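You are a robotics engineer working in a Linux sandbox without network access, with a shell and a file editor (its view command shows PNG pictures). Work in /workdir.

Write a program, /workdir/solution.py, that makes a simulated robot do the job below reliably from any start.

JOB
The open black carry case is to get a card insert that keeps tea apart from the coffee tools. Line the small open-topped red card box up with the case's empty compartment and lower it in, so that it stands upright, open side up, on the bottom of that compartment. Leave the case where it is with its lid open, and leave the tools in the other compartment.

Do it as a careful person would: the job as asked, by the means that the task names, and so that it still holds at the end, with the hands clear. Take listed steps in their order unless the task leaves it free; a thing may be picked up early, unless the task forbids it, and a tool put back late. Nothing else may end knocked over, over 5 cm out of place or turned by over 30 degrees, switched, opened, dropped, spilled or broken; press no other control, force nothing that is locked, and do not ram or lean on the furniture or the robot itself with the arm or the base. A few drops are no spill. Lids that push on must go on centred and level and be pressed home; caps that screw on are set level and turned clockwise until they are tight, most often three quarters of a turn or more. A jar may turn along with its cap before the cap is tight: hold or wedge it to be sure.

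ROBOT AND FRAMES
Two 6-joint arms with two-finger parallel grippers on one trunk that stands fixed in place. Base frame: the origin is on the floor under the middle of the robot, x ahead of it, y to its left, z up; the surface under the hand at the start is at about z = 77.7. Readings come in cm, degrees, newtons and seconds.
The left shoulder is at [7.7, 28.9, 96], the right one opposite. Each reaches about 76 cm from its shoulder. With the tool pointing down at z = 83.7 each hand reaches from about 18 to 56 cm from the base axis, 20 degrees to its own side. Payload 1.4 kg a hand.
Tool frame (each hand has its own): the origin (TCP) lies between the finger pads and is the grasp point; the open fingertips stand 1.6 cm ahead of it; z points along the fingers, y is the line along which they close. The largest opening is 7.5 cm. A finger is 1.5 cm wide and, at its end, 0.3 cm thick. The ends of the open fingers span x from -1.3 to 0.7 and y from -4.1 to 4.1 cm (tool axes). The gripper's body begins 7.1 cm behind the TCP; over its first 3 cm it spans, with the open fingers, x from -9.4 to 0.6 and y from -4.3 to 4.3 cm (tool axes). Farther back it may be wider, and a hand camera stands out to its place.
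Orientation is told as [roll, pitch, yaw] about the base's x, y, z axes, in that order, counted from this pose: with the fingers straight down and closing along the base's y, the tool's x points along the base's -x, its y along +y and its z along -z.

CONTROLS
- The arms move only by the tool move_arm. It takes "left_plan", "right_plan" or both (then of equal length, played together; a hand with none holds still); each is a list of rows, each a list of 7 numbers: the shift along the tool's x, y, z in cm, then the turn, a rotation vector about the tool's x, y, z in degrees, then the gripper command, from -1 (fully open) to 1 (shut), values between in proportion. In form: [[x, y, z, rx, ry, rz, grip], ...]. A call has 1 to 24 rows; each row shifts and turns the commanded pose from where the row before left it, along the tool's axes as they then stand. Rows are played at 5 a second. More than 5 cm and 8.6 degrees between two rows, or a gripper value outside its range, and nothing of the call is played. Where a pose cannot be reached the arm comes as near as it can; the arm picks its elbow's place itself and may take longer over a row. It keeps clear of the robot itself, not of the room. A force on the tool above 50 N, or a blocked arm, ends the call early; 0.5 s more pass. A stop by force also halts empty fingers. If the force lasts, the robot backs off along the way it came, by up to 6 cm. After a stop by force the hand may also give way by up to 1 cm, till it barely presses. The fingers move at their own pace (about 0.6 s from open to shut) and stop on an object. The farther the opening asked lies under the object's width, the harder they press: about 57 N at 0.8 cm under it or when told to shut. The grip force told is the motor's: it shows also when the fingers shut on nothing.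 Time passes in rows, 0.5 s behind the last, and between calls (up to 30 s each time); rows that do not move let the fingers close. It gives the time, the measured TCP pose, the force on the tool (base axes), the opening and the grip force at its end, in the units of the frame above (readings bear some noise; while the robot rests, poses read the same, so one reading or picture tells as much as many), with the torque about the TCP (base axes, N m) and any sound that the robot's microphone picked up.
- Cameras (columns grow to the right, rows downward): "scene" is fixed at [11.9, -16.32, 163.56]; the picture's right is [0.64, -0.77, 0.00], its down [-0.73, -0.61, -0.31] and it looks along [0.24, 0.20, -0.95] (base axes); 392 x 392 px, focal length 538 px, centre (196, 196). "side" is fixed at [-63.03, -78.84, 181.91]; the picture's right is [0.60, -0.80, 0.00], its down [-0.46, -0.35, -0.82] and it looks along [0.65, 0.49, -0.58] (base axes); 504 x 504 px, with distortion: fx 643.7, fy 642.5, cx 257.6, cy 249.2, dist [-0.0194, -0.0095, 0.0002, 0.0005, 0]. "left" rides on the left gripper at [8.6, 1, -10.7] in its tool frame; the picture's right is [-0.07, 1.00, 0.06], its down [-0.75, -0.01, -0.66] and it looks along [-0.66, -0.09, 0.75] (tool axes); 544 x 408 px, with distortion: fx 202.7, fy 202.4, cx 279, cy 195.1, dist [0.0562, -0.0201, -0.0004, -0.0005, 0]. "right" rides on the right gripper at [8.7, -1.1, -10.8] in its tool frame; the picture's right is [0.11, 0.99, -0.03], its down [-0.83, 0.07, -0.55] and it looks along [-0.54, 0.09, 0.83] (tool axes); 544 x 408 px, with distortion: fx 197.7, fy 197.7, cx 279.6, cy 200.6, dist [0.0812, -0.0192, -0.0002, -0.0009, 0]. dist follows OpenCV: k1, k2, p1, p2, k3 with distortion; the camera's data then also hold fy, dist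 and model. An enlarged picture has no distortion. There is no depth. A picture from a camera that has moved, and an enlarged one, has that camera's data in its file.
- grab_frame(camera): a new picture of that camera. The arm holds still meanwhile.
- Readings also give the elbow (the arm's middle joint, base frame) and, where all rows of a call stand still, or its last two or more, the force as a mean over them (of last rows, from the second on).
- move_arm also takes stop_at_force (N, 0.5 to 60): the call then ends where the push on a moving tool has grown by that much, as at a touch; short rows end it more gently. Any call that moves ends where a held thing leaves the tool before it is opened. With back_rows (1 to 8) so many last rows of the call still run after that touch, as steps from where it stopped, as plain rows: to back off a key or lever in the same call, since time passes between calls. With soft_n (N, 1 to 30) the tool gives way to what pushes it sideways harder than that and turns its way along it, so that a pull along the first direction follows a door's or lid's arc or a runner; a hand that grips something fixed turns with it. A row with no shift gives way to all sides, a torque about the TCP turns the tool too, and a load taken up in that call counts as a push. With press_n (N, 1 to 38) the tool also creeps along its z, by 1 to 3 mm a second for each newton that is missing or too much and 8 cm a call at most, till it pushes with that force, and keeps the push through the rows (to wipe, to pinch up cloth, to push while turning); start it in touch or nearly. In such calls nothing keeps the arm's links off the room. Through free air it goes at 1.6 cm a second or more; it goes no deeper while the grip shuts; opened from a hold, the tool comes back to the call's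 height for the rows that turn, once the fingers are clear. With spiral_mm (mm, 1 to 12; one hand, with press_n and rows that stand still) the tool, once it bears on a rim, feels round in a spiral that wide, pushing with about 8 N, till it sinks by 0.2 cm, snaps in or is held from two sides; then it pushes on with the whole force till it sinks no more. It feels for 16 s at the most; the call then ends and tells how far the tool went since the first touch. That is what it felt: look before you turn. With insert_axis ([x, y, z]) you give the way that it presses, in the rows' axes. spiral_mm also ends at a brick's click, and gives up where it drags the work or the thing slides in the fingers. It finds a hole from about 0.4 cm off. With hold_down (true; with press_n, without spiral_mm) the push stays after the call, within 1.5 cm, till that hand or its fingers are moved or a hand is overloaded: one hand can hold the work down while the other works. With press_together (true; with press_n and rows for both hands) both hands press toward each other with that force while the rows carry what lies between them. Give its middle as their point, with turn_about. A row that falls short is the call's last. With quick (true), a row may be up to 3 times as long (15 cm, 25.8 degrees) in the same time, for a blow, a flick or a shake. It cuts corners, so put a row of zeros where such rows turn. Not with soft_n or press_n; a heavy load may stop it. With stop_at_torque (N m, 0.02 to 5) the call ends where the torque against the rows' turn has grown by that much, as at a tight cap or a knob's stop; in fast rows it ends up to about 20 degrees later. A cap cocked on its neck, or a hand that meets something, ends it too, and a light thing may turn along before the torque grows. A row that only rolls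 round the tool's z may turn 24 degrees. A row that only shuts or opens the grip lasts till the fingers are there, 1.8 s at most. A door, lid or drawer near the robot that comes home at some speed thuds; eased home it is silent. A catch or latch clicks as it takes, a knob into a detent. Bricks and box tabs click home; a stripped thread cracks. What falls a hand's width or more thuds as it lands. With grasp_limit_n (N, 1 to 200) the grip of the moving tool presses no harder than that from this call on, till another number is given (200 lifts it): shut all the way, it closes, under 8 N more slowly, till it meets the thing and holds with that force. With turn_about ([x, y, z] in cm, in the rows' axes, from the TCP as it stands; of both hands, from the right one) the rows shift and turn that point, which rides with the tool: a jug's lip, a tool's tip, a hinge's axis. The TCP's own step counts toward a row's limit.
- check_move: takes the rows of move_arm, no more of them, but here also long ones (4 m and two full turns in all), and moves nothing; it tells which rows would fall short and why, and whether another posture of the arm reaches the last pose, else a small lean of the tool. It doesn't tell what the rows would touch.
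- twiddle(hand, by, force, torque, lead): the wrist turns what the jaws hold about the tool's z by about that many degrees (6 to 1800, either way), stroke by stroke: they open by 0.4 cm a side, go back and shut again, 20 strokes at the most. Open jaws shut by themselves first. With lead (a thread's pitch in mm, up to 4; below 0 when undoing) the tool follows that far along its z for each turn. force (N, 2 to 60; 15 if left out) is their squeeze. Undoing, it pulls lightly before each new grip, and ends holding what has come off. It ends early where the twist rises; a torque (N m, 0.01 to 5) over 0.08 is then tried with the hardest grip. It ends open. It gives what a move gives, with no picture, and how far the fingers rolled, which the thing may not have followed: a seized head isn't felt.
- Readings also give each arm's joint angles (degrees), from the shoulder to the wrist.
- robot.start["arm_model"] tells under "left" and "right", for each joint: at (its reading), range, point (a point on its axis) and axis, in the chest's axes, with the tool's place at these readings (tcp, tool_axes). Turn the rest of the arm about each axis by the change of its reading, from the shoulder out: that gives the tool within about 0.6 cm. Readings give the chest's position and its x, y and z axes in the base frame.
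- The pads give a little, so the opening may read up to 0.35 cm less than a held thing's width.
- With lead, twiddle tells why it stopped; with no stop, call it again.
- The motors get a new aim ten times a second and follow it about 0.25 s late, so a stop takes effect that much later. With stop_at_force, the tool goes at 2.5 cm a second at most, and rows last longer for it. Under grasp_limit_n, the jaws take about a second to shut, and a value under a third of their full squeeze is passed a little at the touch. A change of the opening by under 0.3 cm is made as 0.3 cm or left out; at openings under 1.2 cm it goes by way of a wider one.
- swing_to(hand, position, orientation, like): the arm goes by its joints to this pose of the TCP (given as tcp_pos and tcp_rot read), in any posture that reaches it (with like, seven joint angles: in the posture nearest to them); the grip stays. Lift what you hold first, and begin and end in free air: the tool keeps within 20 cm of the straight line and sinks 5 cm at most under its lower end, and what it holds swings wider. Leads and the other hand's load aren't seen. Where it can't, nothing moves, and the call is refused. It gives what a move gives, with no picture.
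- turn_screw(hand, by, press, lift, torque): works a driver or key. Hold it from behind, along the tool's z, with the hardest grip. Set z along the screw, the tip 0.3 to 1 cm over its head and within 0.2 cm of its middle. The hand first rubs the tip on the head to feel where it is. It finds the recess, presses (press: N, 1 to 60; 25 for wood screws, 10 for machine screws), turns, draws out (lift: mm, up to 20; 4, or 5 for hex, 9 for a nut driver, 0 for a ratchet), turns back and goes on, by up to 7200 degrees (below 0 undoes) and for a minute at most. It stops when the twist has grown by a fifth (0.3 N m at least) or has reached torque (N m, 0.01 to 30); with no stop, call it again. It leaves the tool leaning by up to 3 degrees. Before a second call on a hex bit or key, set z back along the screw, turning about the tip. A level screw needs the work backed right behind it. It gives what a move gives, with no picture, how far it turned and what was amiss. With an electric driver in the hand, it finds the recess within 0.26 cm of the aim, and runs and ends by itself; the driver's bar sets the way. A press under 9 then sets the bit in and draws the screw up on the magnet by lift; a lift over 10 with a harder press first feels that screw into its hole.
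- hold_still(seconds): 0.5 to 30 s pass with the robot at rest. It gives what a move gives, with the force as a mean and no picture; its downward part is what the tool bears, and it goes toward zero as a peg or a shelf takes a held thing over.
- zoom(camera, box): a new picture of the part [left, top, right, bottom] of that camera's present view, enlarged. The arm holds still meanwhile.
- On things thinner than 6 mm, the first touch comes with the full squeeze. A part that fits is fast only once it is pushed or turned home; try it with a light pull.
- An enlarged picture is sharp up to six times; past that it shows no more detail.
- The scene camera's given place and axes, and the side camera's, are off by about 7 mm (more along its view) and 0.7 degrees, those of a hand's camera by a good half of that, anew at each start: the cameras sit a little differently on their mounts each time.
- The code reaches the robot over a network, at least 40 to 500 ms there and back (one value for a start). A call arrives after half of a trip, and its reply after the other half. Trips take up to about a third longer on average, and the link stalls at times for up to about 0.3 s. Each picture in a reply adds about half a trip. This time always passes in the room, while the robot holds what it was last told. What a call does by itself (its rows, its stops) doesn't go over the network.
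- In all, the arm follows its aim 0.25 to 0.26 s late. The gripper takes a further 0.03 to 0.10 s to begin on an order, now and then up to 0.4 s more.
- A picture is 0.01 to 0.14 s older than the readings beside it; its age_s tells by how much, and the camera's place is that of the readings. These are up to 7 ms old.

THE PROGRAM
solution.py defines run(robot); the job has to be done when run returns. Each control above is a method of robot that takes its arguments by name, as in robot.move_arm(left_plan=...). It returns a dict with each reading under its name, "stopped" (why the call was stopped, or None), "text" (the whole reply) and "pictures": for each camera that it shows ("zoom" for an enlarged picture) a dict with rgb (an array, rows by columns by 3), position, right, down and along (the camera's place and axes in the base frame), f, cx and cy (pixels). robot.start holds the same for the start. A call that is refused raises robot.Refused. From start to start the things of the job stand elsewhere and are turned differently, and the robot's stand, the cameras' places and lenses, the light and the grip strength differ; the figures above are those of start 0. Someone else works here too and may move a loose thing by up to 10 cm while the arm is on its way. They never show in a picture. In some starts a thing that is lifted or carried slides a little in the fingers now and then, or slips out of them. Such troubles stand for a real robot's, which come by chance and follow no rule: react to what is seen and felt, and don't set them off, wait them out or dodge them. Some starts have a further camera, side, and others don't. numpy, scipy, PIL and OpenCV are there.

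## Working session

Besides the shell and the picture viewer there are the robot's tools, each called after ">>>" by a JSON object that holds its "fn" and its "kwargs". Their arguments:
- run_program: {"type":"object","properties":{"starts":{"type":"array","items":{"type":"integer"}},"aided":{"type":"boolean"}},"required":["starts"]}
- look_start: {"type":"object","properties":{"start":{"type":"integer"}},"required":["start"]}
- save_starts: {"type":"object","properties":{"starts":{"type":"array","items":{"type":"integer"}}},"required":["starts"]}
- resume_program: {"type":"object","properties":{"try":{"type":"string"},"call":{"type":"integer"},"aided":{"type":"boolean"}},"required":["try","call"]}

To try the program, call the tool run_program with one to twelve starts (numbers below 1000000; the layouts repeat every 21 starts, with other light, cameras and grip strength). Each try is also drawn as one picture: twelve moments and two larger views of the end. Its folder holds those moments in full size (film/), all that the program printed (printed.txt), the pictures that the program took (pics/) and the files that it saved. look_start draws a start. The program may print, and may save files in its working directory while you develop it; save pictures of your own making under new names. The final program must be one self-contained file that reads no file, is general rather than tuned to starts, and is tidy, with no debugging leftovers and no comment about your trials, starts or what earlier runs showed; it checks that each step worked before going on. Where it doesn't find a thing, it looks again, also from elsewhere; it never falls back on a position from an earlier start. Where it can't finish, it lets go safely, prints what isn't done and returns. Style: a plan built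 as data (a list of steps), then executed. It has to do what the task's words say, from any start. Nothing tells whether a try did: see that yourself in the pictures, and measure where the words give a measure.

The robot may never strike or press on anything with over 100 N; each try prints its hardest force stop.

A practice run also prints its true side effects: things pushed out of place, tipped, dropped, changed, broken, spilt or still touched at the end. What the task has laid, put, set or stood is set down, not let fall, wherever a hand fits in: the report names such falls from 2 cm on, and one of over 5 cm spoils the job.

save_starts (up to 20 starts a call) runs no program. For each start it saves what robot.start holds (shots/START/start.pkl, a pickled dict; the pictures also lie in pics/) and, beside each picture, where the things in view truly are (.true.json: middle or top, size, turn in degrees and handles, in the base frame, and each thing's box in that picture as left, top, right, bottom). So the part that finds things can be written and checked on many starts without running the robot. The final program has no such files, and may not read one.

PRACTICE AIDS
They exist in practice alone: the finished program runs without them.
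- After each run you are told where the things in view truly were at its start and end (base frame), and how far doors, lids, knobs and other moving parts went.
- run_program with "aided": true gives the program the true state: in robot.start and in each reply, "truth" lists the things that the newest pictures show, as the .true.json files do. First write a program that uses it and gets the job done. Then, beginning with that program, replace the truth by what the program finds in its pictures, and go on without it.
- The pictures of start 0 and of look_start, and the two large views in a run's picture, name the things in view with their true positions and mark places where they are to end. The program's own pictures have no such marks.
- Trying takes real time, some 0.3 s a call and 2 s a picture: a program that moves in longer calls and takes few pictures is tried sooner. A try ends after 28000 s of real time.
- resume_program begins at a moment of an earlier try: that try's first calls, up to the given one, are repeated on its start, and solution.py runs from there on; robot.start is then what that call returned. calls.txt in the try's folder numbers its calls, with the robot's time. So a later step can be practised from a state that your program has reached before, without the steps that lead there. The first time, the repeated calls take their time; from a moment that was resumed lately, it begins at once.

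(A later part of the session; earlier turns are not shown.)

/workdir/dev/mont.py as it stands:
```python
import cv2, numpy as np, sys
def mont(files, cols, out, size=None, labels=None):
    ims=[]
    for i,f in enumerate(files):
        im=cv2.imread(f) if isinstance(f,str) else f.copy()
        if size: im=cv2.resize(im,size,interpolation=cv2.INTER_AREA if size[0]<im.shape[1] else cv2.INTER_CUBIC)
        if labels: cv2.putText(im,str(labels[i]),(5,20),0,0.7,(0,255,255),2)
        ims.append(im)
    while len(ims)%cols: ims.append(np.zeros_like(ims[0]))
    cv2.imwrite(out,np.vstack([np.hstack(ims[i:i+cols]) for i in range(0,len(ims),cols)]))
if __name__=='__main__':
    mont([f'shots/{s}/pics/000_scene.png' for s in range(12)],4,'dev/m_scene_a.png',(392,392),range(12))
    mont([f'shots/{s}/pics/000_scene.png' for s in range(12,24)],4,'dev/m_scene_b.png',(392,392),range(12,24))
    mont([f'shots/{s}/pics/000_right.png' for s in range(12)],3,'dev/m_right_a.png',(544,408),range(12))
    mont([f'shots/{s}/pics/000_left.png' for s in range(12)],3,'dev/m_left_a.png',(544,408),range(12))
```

View /workdir/dev/t.png

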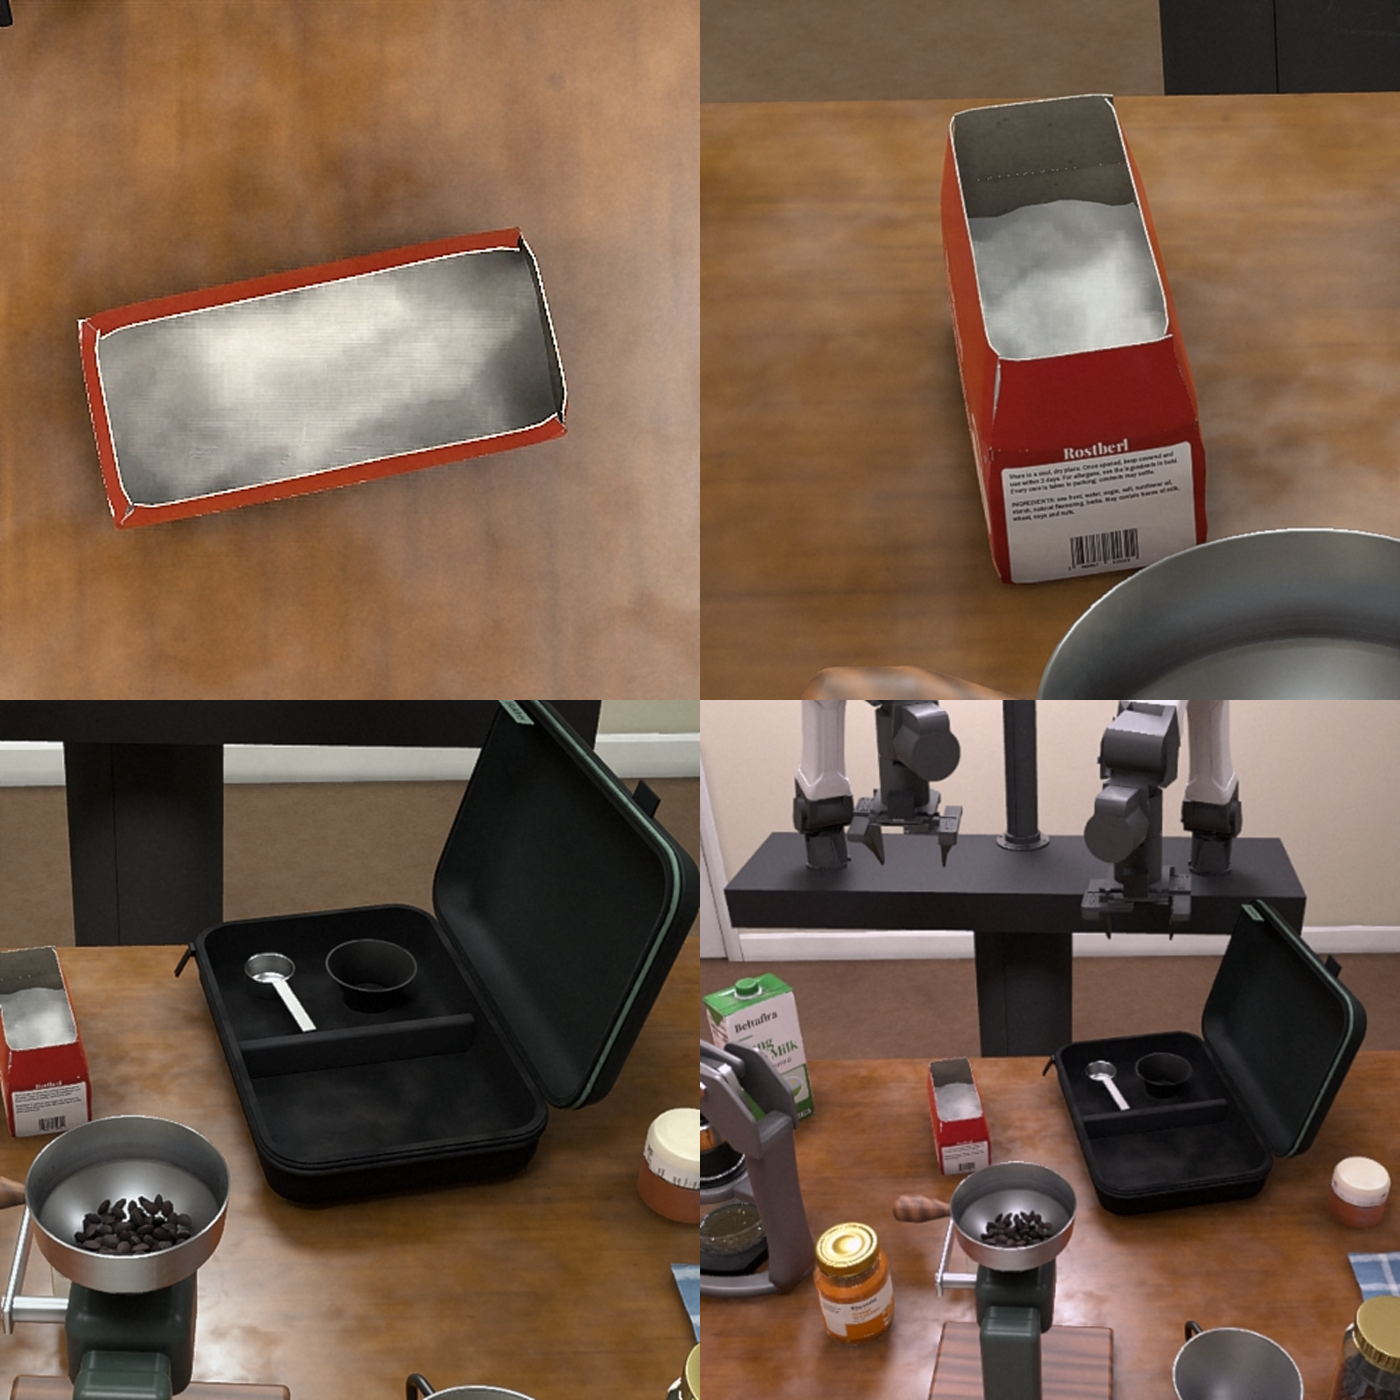

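```bash
cd /workdir; python3 - <<'E'
import pickle, numpy as np
np.set_printoptions(precision=2,suppress=True,linewidth=200)
for s in (0,1,5,8,19,20,29):
    st=pickle.load(open(f'shots/{s}/start.pkl','rb'))
    for h in ('left','right'):
        m=st['arm_model'][h]; P=np.array(m['point']); A=np.array(m['axis']); T=np.array(m['tool_axes']).T; tcp=np.array(m['tcp']); q=np.array(m['at'])
        W=P[6]+A[6]*((P[5]-P[6])@A[6])
        u=P[3]-P[1]; f=P[4]-P[3]; w=W-P[4]
        az=np.arctan2(*(P[1]-P[0])[1::-1]); e=np.array([np.cos(az),np.sin(az),0])
        ang=lambda v: np.degrees(np.arctan2(v@e,v[2]))
        print(s,h,st['chest position'],P[0],np.array([np.linalg.norm((P[1]-P[0])[:2]),np.linalg.norm(u),np.linalg.norm(f),np.linalg.norm(w)]),T.T@(W-tcp),'az',np.array([np.degrees(az),q[0]]),np.array([ang(u)-q[1],ang(f)-ang(u)-q[3],ang(w)%360-ang(f)-q[4]]),st[h+'_tcp_pos'])
for h in ('left','right'):
  R=[]
  for s in range(40):
    st=pickle.load(open(f'shots/{s}/start.pkl','rb')); p=st['pictures'][h]
    T=np.array(st['arm_model'][h]['tool_axes']).T
    R.append(np.r_[T.T@(p['position']-st[h+'_tcp_pos']),T.T@p['along'],p['f'],p['rgb'].shape[:2]])
  print(h,np.min(R,0),np.max(R,0))
for s in range(16,40):
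    st=pickle.load(open(f'shots/{s}/start.pkl','rb')); p=st['pictures']['scene']; print(s,p['position'],p['along'],p['f'],p['rgb'].shape,p.get('dist'))
E
cat > solution.py <<'E'
import pickle, time, os, numpy as np
from scipy.spatial.transform import Rotation as Ro, Slerp
np.set_printoptions(precision=2,suppress=True,linewidth=200)
D=np.diag([-1.,1,-1])
def proj(p,X):
    d=np.array(X)-p['position']; z=d@p['along']
    return p['cx']+p['f']*(d@p['right'])/z, p['cy']+p['f']*(d@p['down'])/z, z
def pose(r,h): return np.array(r[h+'_tcp_pos']), Ro.from_euler('xyz',r[h+'_tcp_rot'],degrees=True).as_matrix()@D
def run(robot):
    st=robot.start; h='right'
    T={t['name']:t for t in st['truth']}
    cmd=list(pose(st,h))
    def go(p,R,g,tag='',step=2.,**kw):
        p0,R0=cmd; rv=Ro.from_matrix(R0.T@R).as_rotvec(degrees=True)
        n=int(max(1,np.ceil(np.linalg.norm(p-p0)/step),np.ceil(np.linalg.norm(rv)/7)))
        rows=[];Rk=R0
        for i in range(n):
            rows.append([*(Rk.T@(p-p0)/n),*(rv/n),g]); Rk=Rk@Ro.from_rotvec(rv/n,degrees=True).as_matrix()
        r=robot.move_arm(**{h+'_plan':[[float(x) for x in w] for w in rows]},**kw); cmd[:]=p,R
        pm,Rm=pose(r,h)
        print(tag,r['t'],'err',pm-p,Ro.from_matrix(Rm@R.T).as_rotvec(degrees=True),r[h+'_force'],r[h+'_width'],r[h+'_gripper_force'],r['stopped'],[k+str(r[k]) for k in r if 'reach' in k or 'sound' in k or 'heard' in k])
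        return r
    def look(X,cams=('side','scene'),rad=12):
        for cam in cams:
            p=st['pictures'][cam]; u,v,z=proj(p,X); hh=rad*p['f']/z; W=p['rgb'].shape[0]
            u,v=np.clip([u,v],hh,W-hh)
            r=robot.zoom(camera=cam,box=[int(u-hh),int(v-hh),int(u+hh),int(v+hh)])
        r=robot.grab_frame(camera=h)
        b=[t for t in r['truth'] if t['name']=='tea box'][0]; print('   ',b); return b
    b=T['tea box']; Z=np.array([0,0,1.])
    for mode in ('short','long','outer'):
        c=np.array(b['centre']); L,W,H=T['tea box']['size']
        yaw=b['yaw']+(90 if mode=='short' else 0); yaw=(yaw-35+90)%180-90+35
        R=Ro.from_euler('z',yaw,degrees=True).as_matrix()@D
        p=c+Z*(H/2-(1.0 if mode!='outer' else 3.5))-R[:,1]*{'short':L/2-.5,'long':W/2-.5,'outer':0}[mode]
        g=-1 if mode=='outer' else 0
        go(p+Z*9,R,g,'above'); go(p+Z*9,R,g,'again'); r=go(p+Z*9,R,g,'again')
        off=p+Z*9-pose(r,h)[0]
        go(p+off+Z*5,R,g,'near'); go(p+off,R,g,'at',step=.5,stop_at_force=15); look(p)
        go(p+off,R,1,'shut',grasp_limit_n=10)
        go(p+off+Z*5,R,1,'lift',step=1); look(p)
        go(p+off,R,1,'down',step=1); go(p+off,R,g,'open'); go(p+off+Z*9,R,g,'up'); b=look(p,cams=())
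E
```

```text
0 left [0.02, 0.0, 96.02] [ 6.   30.   -4.09] [ 2.   26.4  25.22  7.4 ] [ -4.4    0.01 -16.63] az [-34.01  34.01] [  0.   -13.75  13.75] [31.91, 9.42, 95.29]
0 right [0.02, 0.0, 96.02] [  6.   -30.    -4.09] [ 2.   26.4  25.22  7.4 ] [ -4.4   -0.   -16.63] az [11.25 11.19] [  0.01 -13.77  13.79] [31.3, -23.98, 98.24]
1 left [-0.0, 0.01, 96.0] [ 6.   30.   -4.09] [ 2.   26.4  25.23  7.4 ] [ -4.39   0.   -16.63] az [-15.98  15.91] [  0.01 -13.77  13.82] [33.56, 20.94, 91.87]
1 right [-0.0, 0.01, 96.0] [  6.   -30.    -4.09] [ 2.   26.4  25.22  7.41] [ -4.4    0.01 -16.63] az [-28.36 -28.34] [  0.   -13.77  13.76] [27.6, -44.24, 95.99]
5 left [0.01, 0.01, 96.0] [ 6.   30.   -4.09] [ 2.   26.4  25.22  7.39] [ -4.41  -0.   -16.63] az [-20.15  20.07] [ -0.   -13.75  13.72] [35.35, 17.79, 89.8]
5 right [0.01, 0.01, 96.0] [  6.   -30.    -4.09] [ 1.99 26.4  25.23  7.4 ] [ -4.4   -0.   -16.63] az [33.13 33.09] [  0.01 -13.79  13.84] [31.7, -10.22, 98.16]
8 left [0.0, -0.01, 95.99] [ 6.   30.   -4.09] [ 2.   26.4  25.23  7.4 ] [ -4.4   -0.01 -16.63] az [-20.79  20.81] [ -0.01 -13.75  13.75] [35.6, 17.16, 93.37]
8 right [0.0, -0.01, 95.99] [  6.   -30.    -4.09] [ 2.   26.4  25.22  7.41] [ -4.4    0.01 -16.63] az [23.88 23.83] [  0.   -13.79  13.77] [36.56, -14.47, 93.75]
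19 left [-0.01, -0.01, 96.02] [ 6.   30.   -4.09] [ 2.   26.4  25.22  7.4 ] [ -4.41   0.   -16.62] az [-42.37  42.27] [ -0.   -13.74  13.77] [26.17, 7.52, 99.77]
19 right [-0.01, -0.01, 96.02] [  6.   -30.    -4.09] [ 2.   26.4  25.22  7.4 ] [ -4.41  -0.   -16.63] az [17.8  17.69] [  0.01 -13.78  13.71] [34.22, -19.45, 95.64]
20 left [-0.0, 0.0, 96.01] [ 6.   30.   -4.09] [ 2.   26.4  25.22  7.41] [ -4.4   -0.01 -16.63] az [-22.97  22.74] [  0.   -13.77  13.77] [36.23, 15.38, 93.55]
20 right [-0.0, 0.0, 96.01] [  6.   -30.    -4.09] [ 2.   26.4  25.22  7.41] [ -4.4   -0.01 -16.63] az [18.34 18.34] [  0.   -13.77  13.79] [34.49, -18.93, 90.47]
29 left [0.0, -0.01, 96.01] [ 6.   30.   -4.09] [ 2.   26.4  25.22  7.39] [ -4.4   -0.01 -16.63] az [-18.07  18.11] [  0.01 -13.77  13.77] [34.38, 19.18, 96.88]
29 right [0.0, -0.01, 96.01] [  6.   -30.    -4.09] [ 2.   26.4  25.22  7.41] [ -4.4    0.01 -16.63] az [-30.67 -30.7 ] [  0.02 -13.79  13.78] [34.68, -49.81, 89.02]
left [  7.6    0.15 -10.87  -0.67  -0.12   0.74 184.   408.   544.  ] [  8.84   1.36 -10.02  -0.54   0.01   0.84 236.5  408.   544.  ]
right [  7.55  -1.31 -10.81  -0.67  -0.01   0.74 176.2  408.   544.  ] [  8.73  -0.09 -10.24  -0.54   0.12   0.84 246.6  408.   544.  ]
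16 [ 43.05  -0.65 176.25] [ 0.03 -0.13 -0.99] 456.7 (392, 392, 3) None
17 [ 33.82 -10.2  176.94] [-0.02  0.29 -0.96] 538.5 (392, 392, 3) None
18 [ 47.15  15.13 157.32] [-0.14 -0.21 -0.97] 440.5 (392, 392, 3) None
19 [  3.68  -1.65 149.9 ] [ 0.66 -0.13 -0.74] 181.3 (392, 392, 3) None
20 [ 63.11  -1.11 154.83] [-0.36 -0.05 -0.93] 476.1 (392, 392, 3) None
21 [ 42.52  -0.24 165.76] [-0.2  -0.11 -0.97] 466.3 (392, 392, 3) None
22 [ 35.46  26.29 158.35] [ 0.01 -0.26 -0.97] 526.6 (392, 392, 3) None
23 [ 54.84  25.63 150.57] [-0.3  -0.31 -0.9 ] 482.8 (392, 392, 3) None
24 [ 50.01 -19.86 174.2 ] [-0.08  0.29 -0.95] 538.5 (392, 392, 3) None
25 [ 46.39  20.67 158.14] [-0.1  -0.3  -0.95] 436.1 (392, 392, 3) None
26 [ 34.35  44.08 187.36] [ 0.11 -0.33 -0.94] 538.5 (392, 392, 3) None
27 [ 52.69 -16.55 167.62] [-0.19  0.24 -0.95] 538.5 (392, 392, 3) None
28 [ 65.7   28.98 186.04] [-0.25 -0.27 -0.93] 538.5 (392, 392, 3) None
29 [ 70.43  -2.26 163.79] [-0.39 -0.09 -0.92] 351.6 (392, 392, 3) None
30 [ 24.57  16.46 148.77] [ 0.17 -0.34 -0.92] 520.0 (392, 392, 3) None
31 [  6.38 -50.71 200.7 ] [ 0.25  0.27 -0.93] 538.5 (392, 392, 3) None
32 [ 42.62  19.49 153.9 ] [-0.02 -0.29 -0.96] 538.5 (392, 392, 3) None
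33 [ 37.45  16.88 155.17] [ 0.12 -0.31 -0.94] 470.6 (392, 392, 3) None
34 [ 16.92  -5.85 150.89] [ 0.26  0.05 -0.96] 538.5 (392, 392, 3) None
35 [  2.32   1.11 148.19] [ 0.49  0.08 -0.87] 193.3 (392, 392, 3) None
36 [ 22.29   5.1  172.02] [ 0.17 -0.15 -0.97] 442.5 (392, 392, 3) None
37 [ 45.93 -46.63 206.98] [-0.    0.39 -0.92] 538.5 (392, 392, 3) None
38 [ 17.06  -7.3  175.13] [ 0.28  0.09 -0.96] 466.3 (392, 392, 3) None
39 [ 31.73  -0.44 158.98] [ 0.03  0.05 -1.  ] 410.7 (392, 392, 3) None
```

>>> {"fn": "run_program", "kwargs": {"starts": [2], "aided": true}}

```text
start 2: the program ran to its end; ended at 52 s after 51 calls; force stops 0; side effects: none; picture: runs/004_start2/film.png
truly, at the start (base frame, cm): tea box middle [43.3, -8.3, 74.5], turned 103.0 degrees; carry case right compartment top [45.3, 19.1, 71.5], turned -75.0 degrees; zip slider middle [30.0, 33.9, 75.0], slid to 21.98 (shut 0.0, open 22.0); carry case middle [43.4, 26.2, 73.2], turned -75.0 degrees; coffee scoop middle [37.8, 31.9, 72.5], turned -67.0 degrees; case lid middle [58.2, 30.2, 84.7], turned to 105.0 degrees (shut 0.0, open 105.0); dosing funnel middle [44.6, 34.4, 73.1], turned -72.0 degrees; lid middle [56.4, -0.4, 80.2], turned 15.0 degrees; orange marmalade jar middle [56.4, -0.4, 75.6], turned 15.0 degrees; press lever middle [69.4, -25.7, 94.1], turned to -0.0 degrees (shut 0.0, open 110.0); press piston middle [73.3, -20.0, 87.0], slid to -0.0 (shut -0.1, open 8.1); brew cylinder middle [73.1, -20.3, 85.7], turned -125.0 degrees
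truly, at the end (base frame, cm): tea box middle [43.6, -8.6, 74.5], turned 103.0 degrees; carry case right compartment top [45.3, 19.1, 71.5], turned -75.0 degrees; lid middle [56.4, -0.4, 80.2], turned 15.0 degrees; orange marmalade jar middle [56.4, -0.4, 75.6], turned 15.0 degrees; zip slider middle [30.0, 33.9, 75.0], slid to 21.98 (shut 0.0, open 22.0); carry case middle [43.4, 26.2, 73.2], turned -75.0 degrees; coffee scoop middle [37.8, 31.9, 72.5], turned -67.0 degrees; case lid middle [58.2, 30.2, 84.7], turned to 105.0 degrees (shut 0.0, open 105.0); dosing funnel middle [44.6, 34.4, 73.1], turned -72.0 degrees; filter basket middle [72.7, -17.9, 81.8], turned 107.0 degrees; brew cylinder middle [73.1, -20.3, 85.7], turned -125.0 degrees; cut glass bowl middle [71.7, -20.7, 74.4], turned -86.0 degrees; press piston middle [73.3, -20.0, 87.0], slid to -0.0 (shut -0.1, open 8.1); press lever middle [69.4, -25.7, 94.1], turned to -0.0 degrees (shut 0.0, open 110.0); lever espresso press middle [70.8, -23.7, 83.7], turned -126.0 degrees; rubber cup pad middle [72.3, -21.2, 71.5], turned -115.0 degrees
truly, parts that move: zip slider slides from 0 (shut) to 220 (open) mm: 219.8 at the start, 219.8 to 219.8 on the way, 219.8 at the end; case lid turns from 0 (shut) to 105 (open) degrees: 105 at the start, 105 to 105 on the way, 105 at the end; press lever turns from 0 (shut) to 110 (open) degrees: -0 at the start, -0 to -0 on the way, -0 at the end; press piston slides from -1 (shut) to 81 (open) mm: -0 at the start, -0 to -0 on the way, -0 at the end
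49 -0.6 ] [3.4, 2.0, -0.3] 3.75 0.0 None []
again 22.1 err [ 0.03 -0.11 -0.42] [-0.11  0.49 -0.7 ] [3.9, 2.5, 0.5] 3.75 0.1 None []
again 23.0 err [ 0.03 -0.11 -0.42] [-0.11  0.49 -0.7 ] [4.2, 2.0, 0.1] 3.75 0.1 None []
near 24.0 err [0.32 0.21 0.88] [ 0.81 -0.84 -0.51] [0.2, 0.1, 1.9] 3.75 0.1 None []
at 26.6 err [0.31 0.2  0.64] [ 0.76 -0.65 -0.4 ] [-1.3, 0.1, 2.0] 3.75 0.1 None []
    {'name': 'tea box', 'centre': [43.5, -8.6, 74.5], 'size': [13.3, 6.3, 7.4], 'yaw': 103.0, 'tilt': 0, 'foot_top_z': [70.8, 78.1]}
shut 30.4 err [0.13 0.02 0.2 ] [ 0.28 -0.35 -0.3 ] [-4.6, -2.4, 0.4] 0.28 11.3 None []
lift 32.0 err [-0.32 -0.31 -1.3 ] [-0.51  0.91 -0.3 ] [-0.8, -0.6, -3.2] 0.28 11.7 None []
    {'name': 'tea box', 'centre': [42.9, -9.0, 78.0], 'size': [13.3, 6.3, 7.4], 'yaw': 103.0, 'tilt': 5, 'foot_top_z': [74.0, 82.0]}
down 34.1 err [0.2  0.1  0.27] [ 0.57 -0.69 -0.2 ] [-0.4, -0.6, -0.2] 0.28 11.4 None []
open 35.1 err [0.19 0.1  0.27] [ 0.57 -0.69 -0.2 ] [1.2, 1.5, 0.7] 3.77 0.1 None []
up 36.7 err [-0.2  -0.33 -0.99] [-0.52  0.91 -0.2 ] [-1.2, -0.8, -4.2] 3.77 0.1 None []
    {'name': 'tea box', 'centre': [43.4, -8.6, 74.5], 'size': [13.3, 6.3, 7.4], 'yaw': 103.0, 'tilt': 0, 'foot_top_z': [70.8, 78.1]}
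above 38.1 err [-0.03 -0.23 -0.51] [-0.37  0.73 -0.  ] [7.3, 4.7, -0.7] 7.47 0.0 None []
again 38.9 err [-0.05 -0.24 -0.53] [-0.4   0.83 -0.  ] [5.5, 1.7, 0.0] 7.47 0.0 None []
again 39.7 err [-0.05 -0.24 -0.53] [-0.4   0.83 -0.  ] [5.1, 3.2, -0.8] 7.47 0.0 None []
near 40.7 err [ 0.34 -0.06  0.83] [ 0.71 -0.86 -0.  ] [0.9, -1.1, 2.0] 7.47 0.1 None []
at 43.3 err [0.42 0.16 0.68] [ 0.57 -0.69  0.1 ] [-1.0, -1.4, 2.1] 7.47 0.2 None []
    {'name': 'tea box', 'centre': [43.4, -8.6, 74.5], 'size': [13.3, 6.3, 7.4], 'yaw': 103.0, 'tilt': 0, 'foot_top_z': [70.8, 78.1]}
shut 45.4 err [0.23 0.02 0.47] [ 0.38 -0.32 -0.  ] [1.8, 0.3, 1.1] 6.25 12.6 None []
lift 47.0 err [-0.42 -0.43 -1.16] [-0.71  1.27  0.1 ] [-4.5, -3.1, -2.9] 6.22 12.6 None []
    {'name': 'tea box', 'centre': [43.1, -8.9, 77.7], 'size': [13.3, 6.3, 7.4], 'yaw': 103.0, 'tilt': 2, 'foot_top_z': [73.9, 81.6]}
down 49.0 err [ 0.19 -0.05  0.44] [ 0.38 -0.32 -0.  ] [-1.9, -2.2, 2.8] 6.25 13.0 None []
open 50.0 err [ 0.1  -0.04  0.44] [ 0.26 -0.25  0.1 ] [-2.8, -1.8, 1.1] 7.5 0.1 None []
up 51.6 err [-0.18 -0.34 -0.8 ] [-0.54  1.   -0.  ] [7.1, 4.7, -1.4] 7.5 0.0 None []
    {'name': 'tea box', 'centre': [43.6, -8.6, 74.5], 'size': [13.3, 6.3, 7.4], 'yaw': 103.0, 'tilt': 0, 'foot_top_z': [70.8, 78.1]}
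```

```bash
cd /workdir; head -14 runs/004_start2/printed.txt; python3 -c "
import sys,glob; sys.path.insert(0,'dev')
from mont import mont
f=[x for x in sorted(glob.glob('runs/004_start2/pics/*.png')) if '000_' not in x]
mont(f[:12],3,'dev/t.png',(480,400))"
```

```text
above 2.4 err [-0.01  0.02  0.12] [ 0.4  -0.42 -0.4 ] [-6.0, -2.2, -0.1] 3.8 0.1 None []
again 3.2 err [-0.01  0.02  0.13] [ 0.4  -0.42 -0.4 ] [-4.5, -1.7, 0.2] 3.8 0.0 None []
again 4.0 err [-0.01  0.02  0.13] [ 0.4  -0.42 -0.4 ] [-5.4, -2.1, -0.1] 3.8 0.1 None []
near 5.2 err [0.13 0.18 0.67] [ 0.37 -0.74 -0.2 ] [0.0, -0.3, 2.2] 3.8 0.1 None []
at 7.9 err [0.25 0.18 0.61] [ 0.37 -0.73 -0.1 ] [-5.0, -2.2, 2.6] 3.8 0.0 None []
    {'name': 'tea box', 'centre': [43.3, -8.3, 74.5], 'size': [13.3, 6.3, 7.4], 'yaw': 103.0, 'tilt': 0, 'foot_top_z': [70.8, 78.1]}
shut 11.7 err [0.23 0.07 0.54] [ 0.16 -0.68 -0.2 ] [0.0, 0.4, 3.2] 0.25 11.5 None []
lift 13.3 err [-0.45 -0.18 -1.2 ] [-0.42  0.93 -0.2 ] [0.3, 0.2, -3.6] 0.25 11.3 None []
    {'name': 'tea box', 'centre': [42.7, -9.0, 77.9], 'size': [13.3, 6.3, 7.4], 'yaw': 103.0, 'tilt': 4, 'foot_top_z': [73.8, 82.1]}
down 15.4 err [0.36 0.09 0.56] [ 0.3  -0.85 -0.2 ] [1.7, 0.5, 1.7] 0.25 11.0 None []
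open 16.4 err [0.16 0.01 0.47] [-0.01 -0.41 -0.2 ] [-4.0, -0.6, 0.9] 3.75 0.1 None []
up 18.0 err [-0.4  -0.15 -0.95] [-0.44  1.03 -0.2 ] [-5.1, -1.3, -2.1] 3.75 0.1 None []
    {'name': 'tea box', 'centre': [43.5, -8.6, 74.5], 'size': [13.3, 6.3, 7.4], 'yaw': 103.0, 'tilt': 0, 'foot_top_z': [70.8, 78.1]}
above 21.4 err [ 0.02 -0.11 -0.4 ] [-0.11  0.49 -0.6 ] [3.4, 2.0, -0.3] 3.75 0.0 None []
```

View /workdir/dev/t.png

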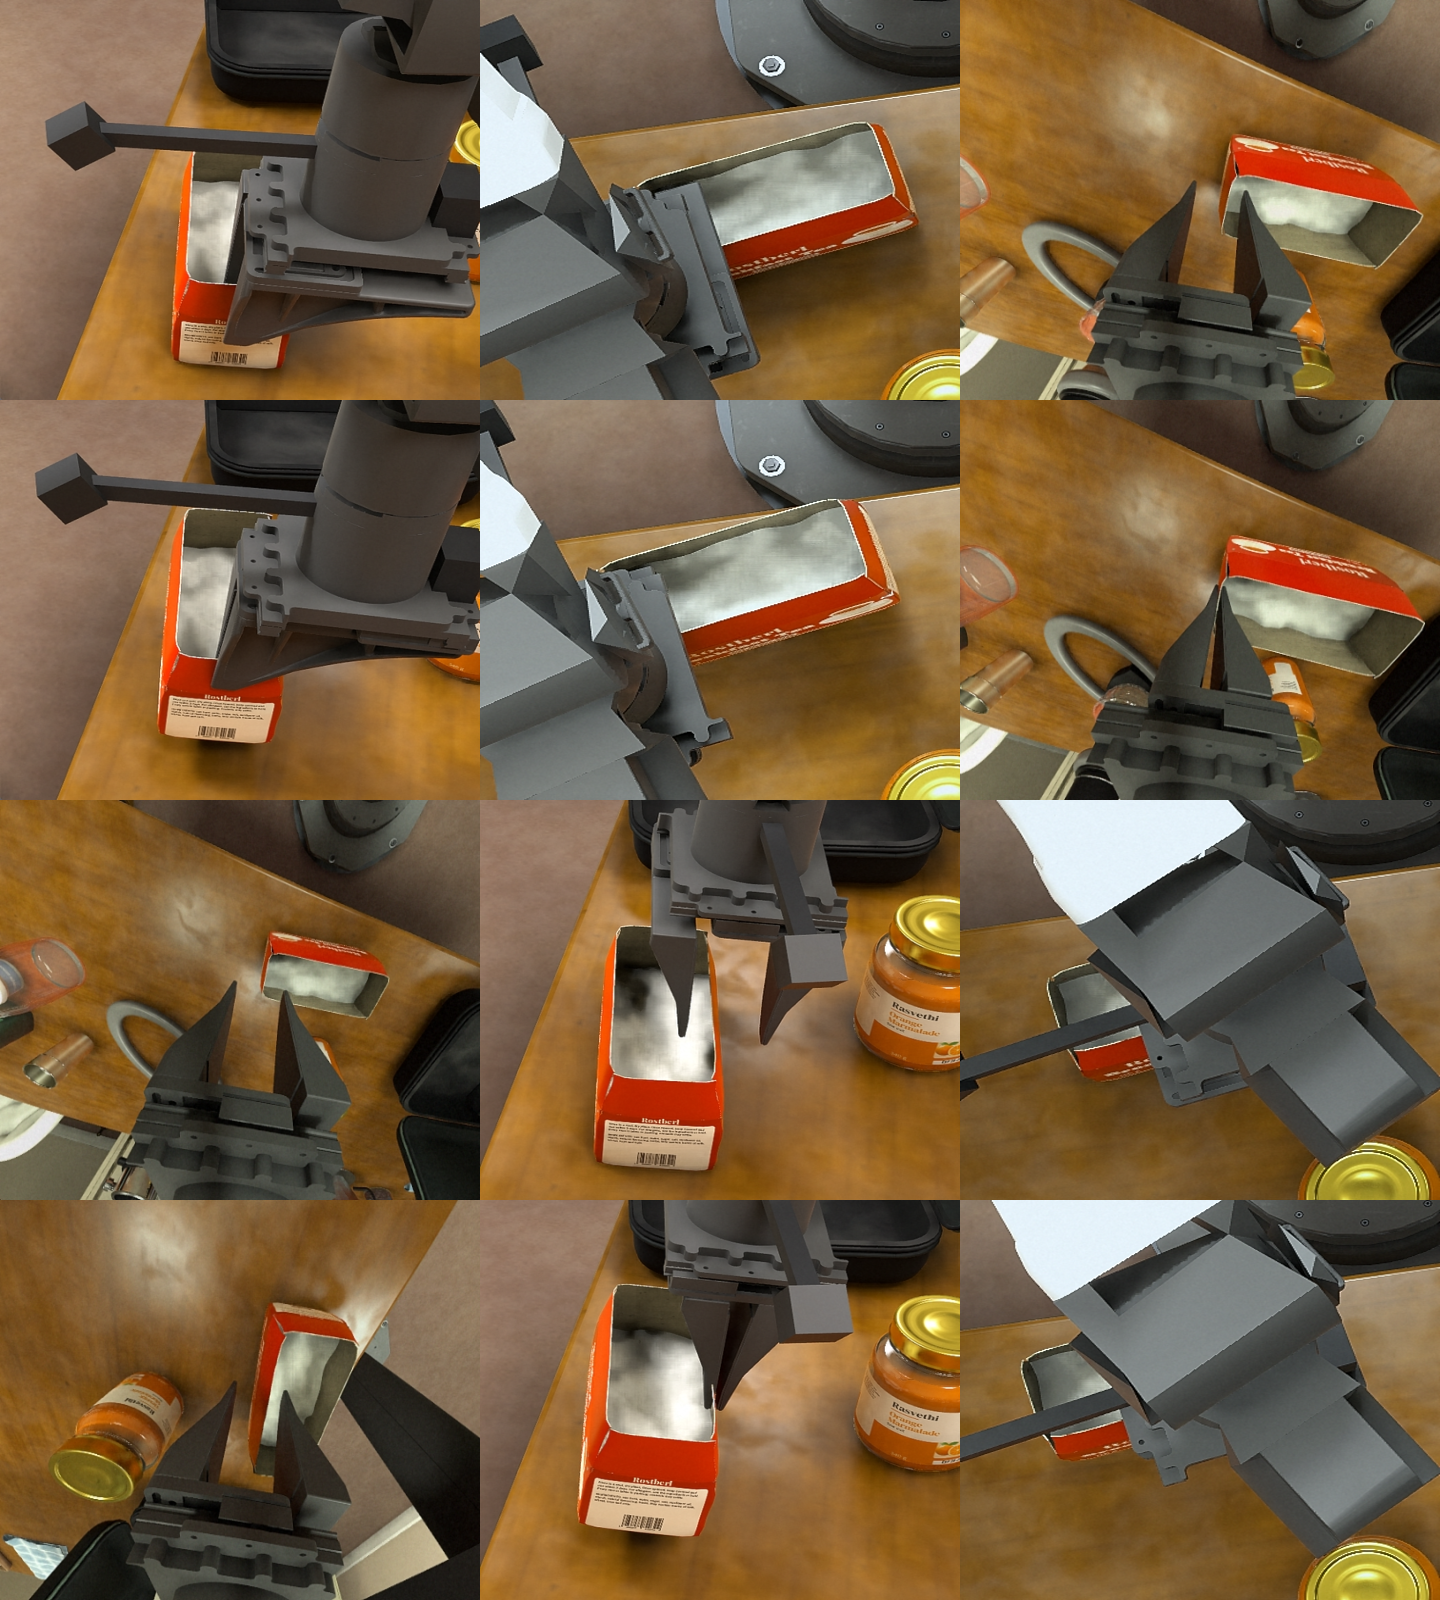

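```bash
cd /workdir; cat > dev/maps.py <<'E'
import sys,json,glob,pickle,cv2,numpy as np
sys.path.insert(0,'/workdir/dev')
from mont import mont
def things(s):
    d={}
    for f in glob.glob(f'/workdir/shots/{s}/pics/*.true.json'):
        for t in json.load(open(f))['things']: d[(t['name'],str(t.get('centre')))]=t
    return list(d.values())
def px(p): return (int(160-p[1]*2.6),int(260-p[0]*2.6))
def draw(s):
    im=np.full((260,320,3),255,np.uint8)
    for t in things(s):
        if 'size' in t:
            c=np.array(t.get('centre',t.get('top'))[:2]); a=np.radians(t['yaw']); u=np.array([np.cos(a),np.sin(a)]); v=np.array([-u[1],u[0]])
            P=[px(c+u*i*t['size'][0]/2+v*j*t['size'][1]/2) for i,j in ((1,1),(1,-1),(-1,-1),(-1,1))]
            col=(0,0,255) if t['name']=='tea box' else (0,160,0) if 'compart' in t['name'] else (0,0,0)
            cv2.polylines(im,[np.array(P)],True,col)
            if len(t['size'])>2 and t['size'][2]>8.3: cv2.putText(im,'%d'%t['size'][2],px(c+[-1,3]),0,.4,(255,0,0))
        if t['name']=='case lid':
            c=np.array(t['centre']);a=np.array(t['axis']); cv2.line(im,px(c-15*a),px(c+15*a),(200,0,200),3)
    for y in (30,-30): cv2.circle(im,px((6,y)),5,(0,0,0),-1)
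    st=pickle.load(open(f'/workdir/shots/{s}/start.pkl','rb'))
    for h in ('left','right'): cv2.circle(im,px(st[h+'_tcp_pos']),4,(0,140,255),-1)
    cv2.putText(im,str(s),(3,250),0,.6,(0,0,0),2); cv2.rectangle(im,(0,0),(319,259),(128,128,128))
    return im
if __name__=='__main__':
    mont([draw(s) for s in range(int(sys.argv[1]),int(sys.argv[2]))],5,'/workdir/dev/t.png')
E
python3 dev/maps.py 0 30
```

```text
(no output)
```

View /workdir/dev/t.png

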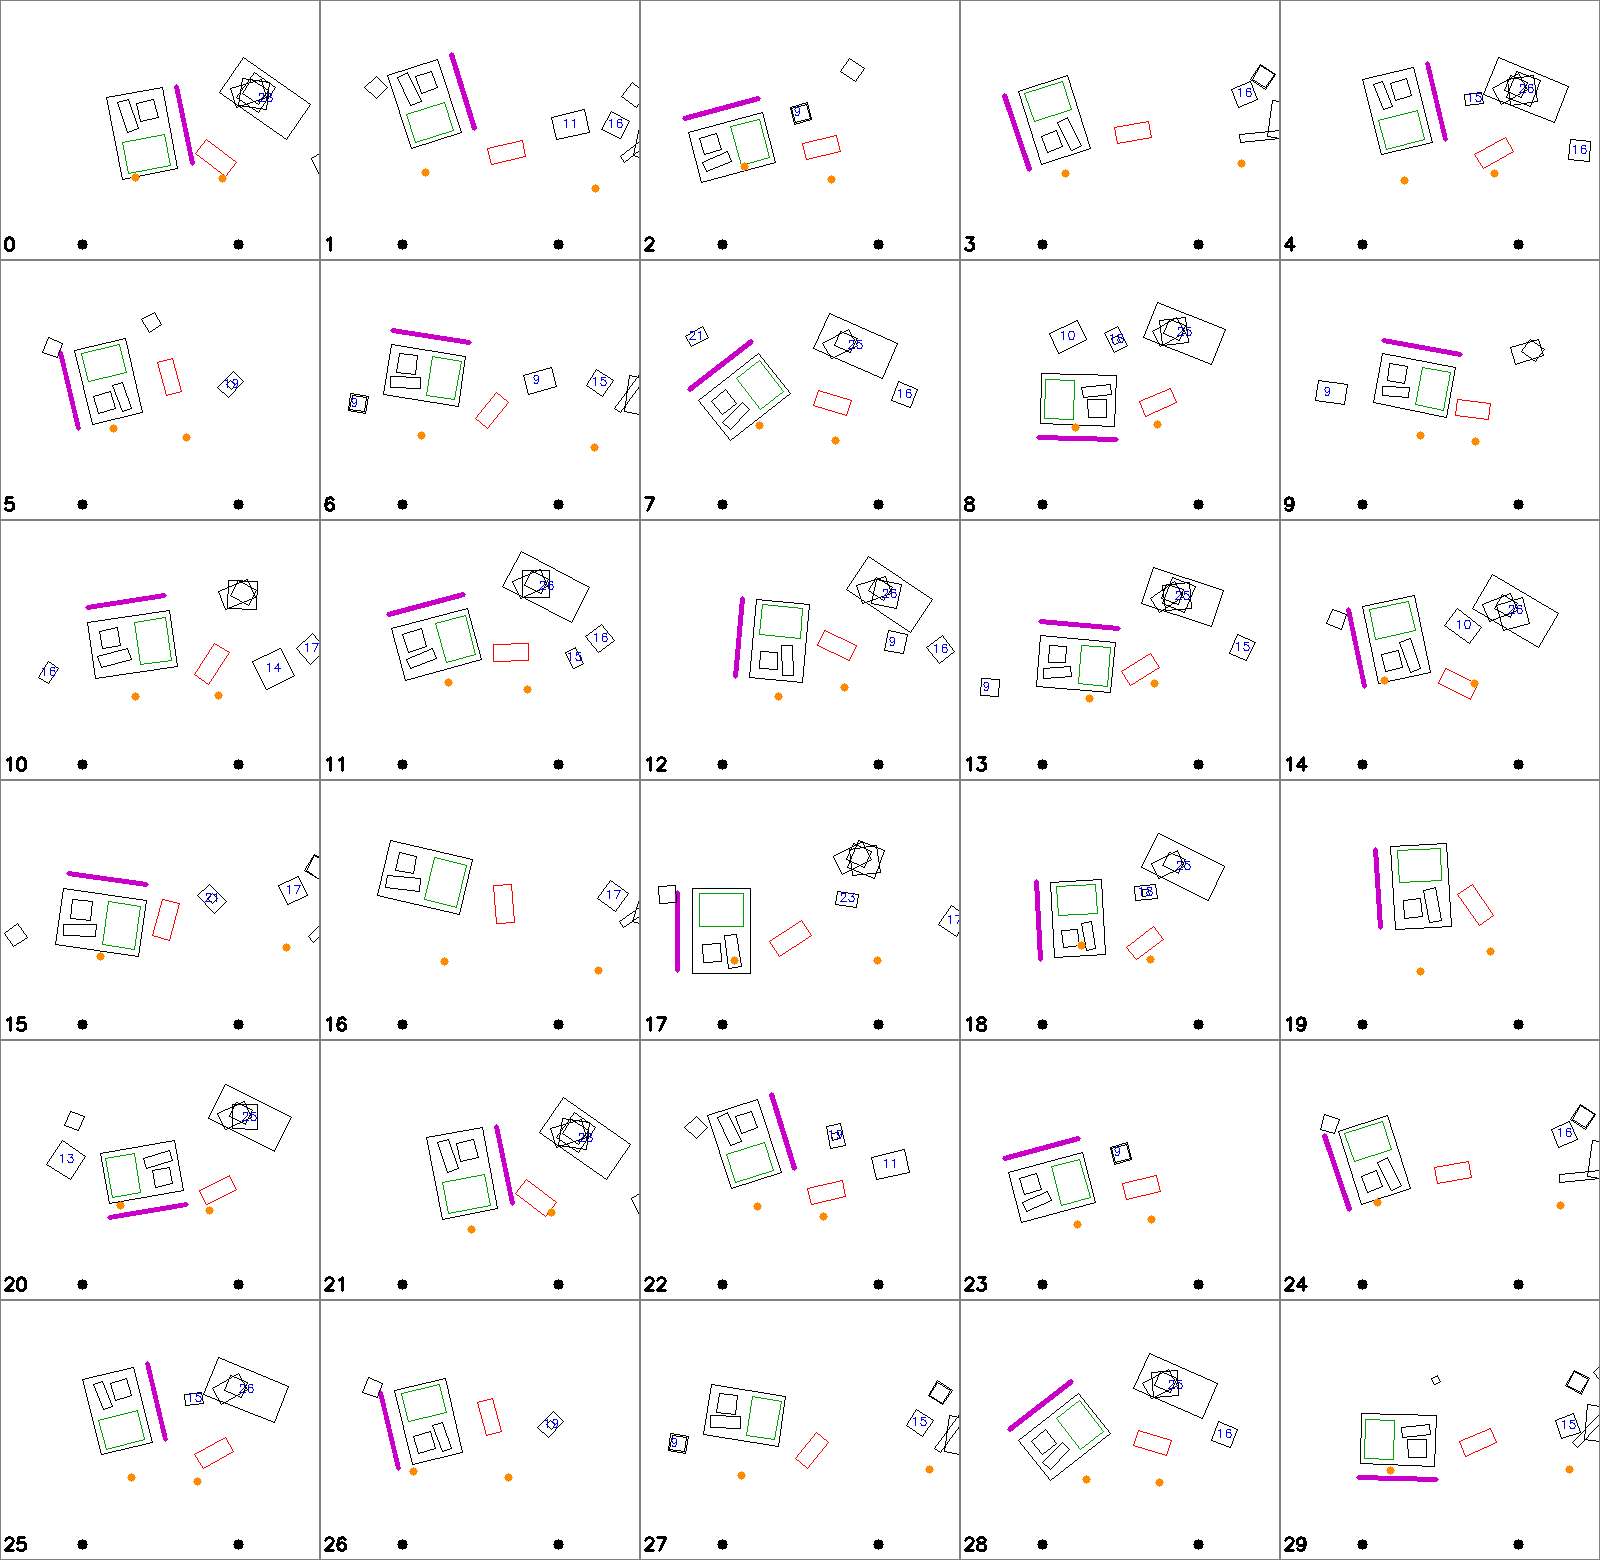

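```bash
cd /workdir; mkdir -p src; cat > src/a_geom.py <<'E'
"""Put the red card box into the empty compartment of the open carry case.

Box and case are found by fitting their shapes to the camera pictures. One hand
pinches a wall of the box, carries it round the lid, lines it up with the
compartment by sight and sets it down. Lengths are in cm; a pose is a 4 x 4 matrix.
"""
from dataclasses import dataclass, field

import cv2
import numpy as np
from scipy import ndimage
from scipy.spatial.transform import Rotation

UP = np.array([0.0, 0.0, 1.0])
HANDS = ("left", "right")


# ---------------------------------------------------------------- poses

def turn(axis, degrees):
    """Rotation about the x (0), y (1) or z (2) axis; takes arrays of angles."""
    angle = np.radians(np.asarray(degrees, float))
    pose = np.broadcast_to(np.eye(4), angle.shape + (4, 4)).copy()
    i, j = (axis + 1) % 3, (axis + 2) % 3
    pose[..., i, i] = pose[..., j, j] = np.cos(angle)
    pose[..., j, i] = np.sin(angle)
    pose[..., i, j] = -np.sin(angle)
    return pose


def shift(vector):
    vector = np.asarray(vector, float)
    pose = np.broadcast_to(np.eye(4), vector.shape[:-1] + (4, 4)).copy()
    pose[..., :3, 3] = vector
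    return pose


def nudge(six):
    """Pose from a shift and a rotation vector in degrees."""
    pose = shift(six[:3])
    pose[:3, :3] = Rotation.from_rotvec(six[3:], degrees=True).as_matrix()
    return pose


def as_six(pose):
    return np.r_[pose[:3, 3], Rotation.from_matrix(pose[:3, :3]).as_rotvec(degrees=True)]


inv = np.linalg.inv


def place(pose, points):
    """Points given in a pose's frame, in the frame that the pose is given in."""
    return points @ np.swapaxes(pose[..., :3, :3], -1, -2) + pose[..., None, :3, 3]


def length(vectors):
    return np.sqrt(np.einsum("...i,...i->...", vectors, vectors))


def unit(vectors):
    return vectors / np.maximum(length(vectors), 1e-9)[..., None]


def yaw_of(pose):
    return np.degrees(np.arctan2(pose[..., 1, 0], pose[..., 0, 0]))


def tilt_of(pose):
    return np.degrees(np.arccos(np.clip(pose[..., 2, 2], -1, 1)))


def wrap(degrees, period=360.0):
    return (degrees + period / 2) % period - period / 2


def grid(*axes):
    return np.stack(np.meshgrid(*axes, indexing="ij"), -1).reshape(-1, len(axes)).astype(float)


# ---------------------------------------------------------------- arm

class Arm:
    """Kinematics of one arm. A posture is [swivel, shoulder, elbow, wrist pitch,
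    wrist yaw, roll] in degrees, counted alike for both arms."""

    def __init__(self, hand, start):
        model = start["arm_model"][hand]
        points = np.array(model["point"]) + start["chest position"]
        tcp = np.array(model["tcp"]) + start["chest position"]
        roll_axis = np.array(model["axis"][6])
        wrist = points[6] + roll_axis * ((points[5] - points[6]) @ roll_axis)
        upper, fore = points[3] - points[1], points[4] - points[3]
        self.side = 1 if hand == "left" else -1
        self.foot = np.r_[points[0][:2], points[1][2]]
        self.links = [length(v) for v in (points[1] - self.foot, upper, fore, wrist - points[4])]
        self.wrist = np.array(model["tool_axes"]) @ (wrist - tcp)
        crook = np.degrees(np.arccos(unit(upper) @ unit(fore))) - model["at"][3]
        ranges = np.array(model["range"])[[0, 1, 3, 4, 5, 6]]
        ranges[0] = np.sort(-self.side * ranges[0])
        ranges += np.array([0, 0, crook, -crook, -90, 0])[:, None]
        ranges[2, 0] = 15.0
        ranges[4] = np.clip(ranges[4], -75, 75)
        self.low, self.high = ranges.T

    def forward(self, q):
        """The tool's pose, and the places of shoulder, elbow and both wrist joints."""
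        swivel = np.radians(q[..., 0])
        ahead = np.stack([np.cos(swivel), np.sin(swivel), 0 * swivel], -1)
        pitch = np.cumsum(q[..., 1:4], -1)
        joints = [self.foot + self.links[0] * ahead]
        for k in range(3):
            angle = np.radians(pitch[..., k, None])
            joints.append(joints[-1] + self.links[k + 1] * (np.sin(angle) * ahead + np.cos(angle) * UP))
        tool = turn(2, q[..., 0]) @ turn(1, pitch[..., 2]) @ turn(0, q[..., 4]) @ turn(2, q[..., 5])
        tool[..., :3, 3] = joints[-1] - tool[..., :3, :3] @ self.wrist
        return tool, np.stack(joints, -2)

    def inverse(self, tool):
        """The posture for a tool pose, and how many degrees it has to spare."""
        wrist = tool[..., :3, 3] + tool[..., :3, :3] @ self.wrist - self.foot
        swivel = np.degrees(np.arctan2(wrist[..., 1], wrist[..., 0]))
        rest = turn(2, -swivel) @ tool
        pitch = np.arctan2(rest[..., 0, 2], rest[..., 2, 2]) % (2 * np.pi)
        yaw = -np.arcsin(np.clip(rest[..., 1, 2], -1, 1))
        roll = np.arctan2(rest[..., 1, 0], rest[..., 1, 1])
        offset, upper, fore, last = self.links
        out = length(wrist[..., :2]) - offset - last * np.sin(pitch)
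        rise = wrist[..., 2] - last * np.cos(pitch)
        span = np.hypot(out, rise)
        elbow = np.arccos(np.clip((span ** 2 - upper ** 2 - fore ** 2) / (2 * upper * fore), -1, 1))
        shoulder = np.arctan2(out, rise) - np.arctan2(fore * np.sin(elbow), upper + fore * np.cos(elbow))
        q = np.stack([swivel, *np.degrees([shoulder, elbow, pitch - shoulder - elbow, yaw, roll])], -1)
        return q, self.spare(q) - 3 * np.maximum(span - upper - fore, 0)

    def spare(self, q):
        return np.minimum(q - self.low, self.high - q).min(-1)
E
cat > dev/chk_kin.py <<'E'
import pickle,sys
sys.path.insert(0,'/workdir/src')
from a_geom import *
np.set_printoptions(precision=2,suppress=True,linewidth=200)
for s in (0,5):
    st=pickle.load(open(f'/workdir/shots/{s}/start.pkl','rb'))
    for h in HANDS:
        a=Arm(h,st); T=shift(st[h+'_tcp_pos']); T[:3,:3]=Rotation.from_euler('xyz',st[h+'_tcp_rot'],degrees=True).as_matrix()@np.diag([-1,1,-1])
        q,sp=a.inverse(T); print(h,q,sp,st[h+'_joint angles'],np.abs(a.forward(q)[0]-T).max(),a.forward(q)[1][1],st[h+'_elbow'])
print(a.low,a.high)
q=np.random.uniform(a.low,a.high,(5,6))*.4+[0,20,40,30,0,0]; print(q-a.inverse(a.forward(q)[0])[0])
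E
python3 dev/chk_kin.py
python3 -c "
import sys,glob; sys.path.insert(0,'dev')
from mont import mont
S=[1,3,4,8,12,20]
mont([f'shots/{s}/pics/000_side.png' for s in S],3,'dev/t.png',(504,504),S)"
```

```text
left [-34.02  20.69  72.5   86.54   0.42 -33.73] 15.217917385573628 [34.0, 20.6, 0.0, 86.3, 72.8, 89.6, 33.7] 1.7763568394002505e-14 [ 15.41  23.66 120.72] [15.4, 23.71, 120.69]
right [11.24  6.49 83.44 89.89 -0.37 11.34] 11.881122457544848 [11.2, 6.5, 0.0, 97.2, 76.1, 89.6, 11.3] 1.4210854715202004e-14 [ 10.91 -29.03 122.25] [10.88, -29.02, 122.19]
left [-20.07  21.12  84.46  74.24  -0.39 -20.17] 27.51000830784075 [20.1, 21.1, 0.0, 98.3, 60.4, 90.4, 20.1] 1.4210854715202004e-14 [ 16.83  26.06 120.62] [16.8, 26.09, 120.6]
right [33.07 19.06 68.11 92.37 -0.53 32.97] 9.420560858986661 [33.1, 19.1, 0.0, 81.8, 78.6, 89.5, 33.0] 2.842170943040401e-14 [ 14.9  -24.2  120.95] [14.91, -24.18, 120.9]
[-148.    -88.     15.    -74.21  -75.   -118.  ] [173.   118.   161.21 101.79  75.   118.  ]
[[-0. -0.  0. -0.  0. -0.]
 [ 0.  0.  0.  0.  0.  0.]
 [-0. -0.  0. -0. -0. -0.]
 [ 0. -0.  0.  0.  0.  0.]
 [ 0. -0.  0. -0.  0.  0.]]
```

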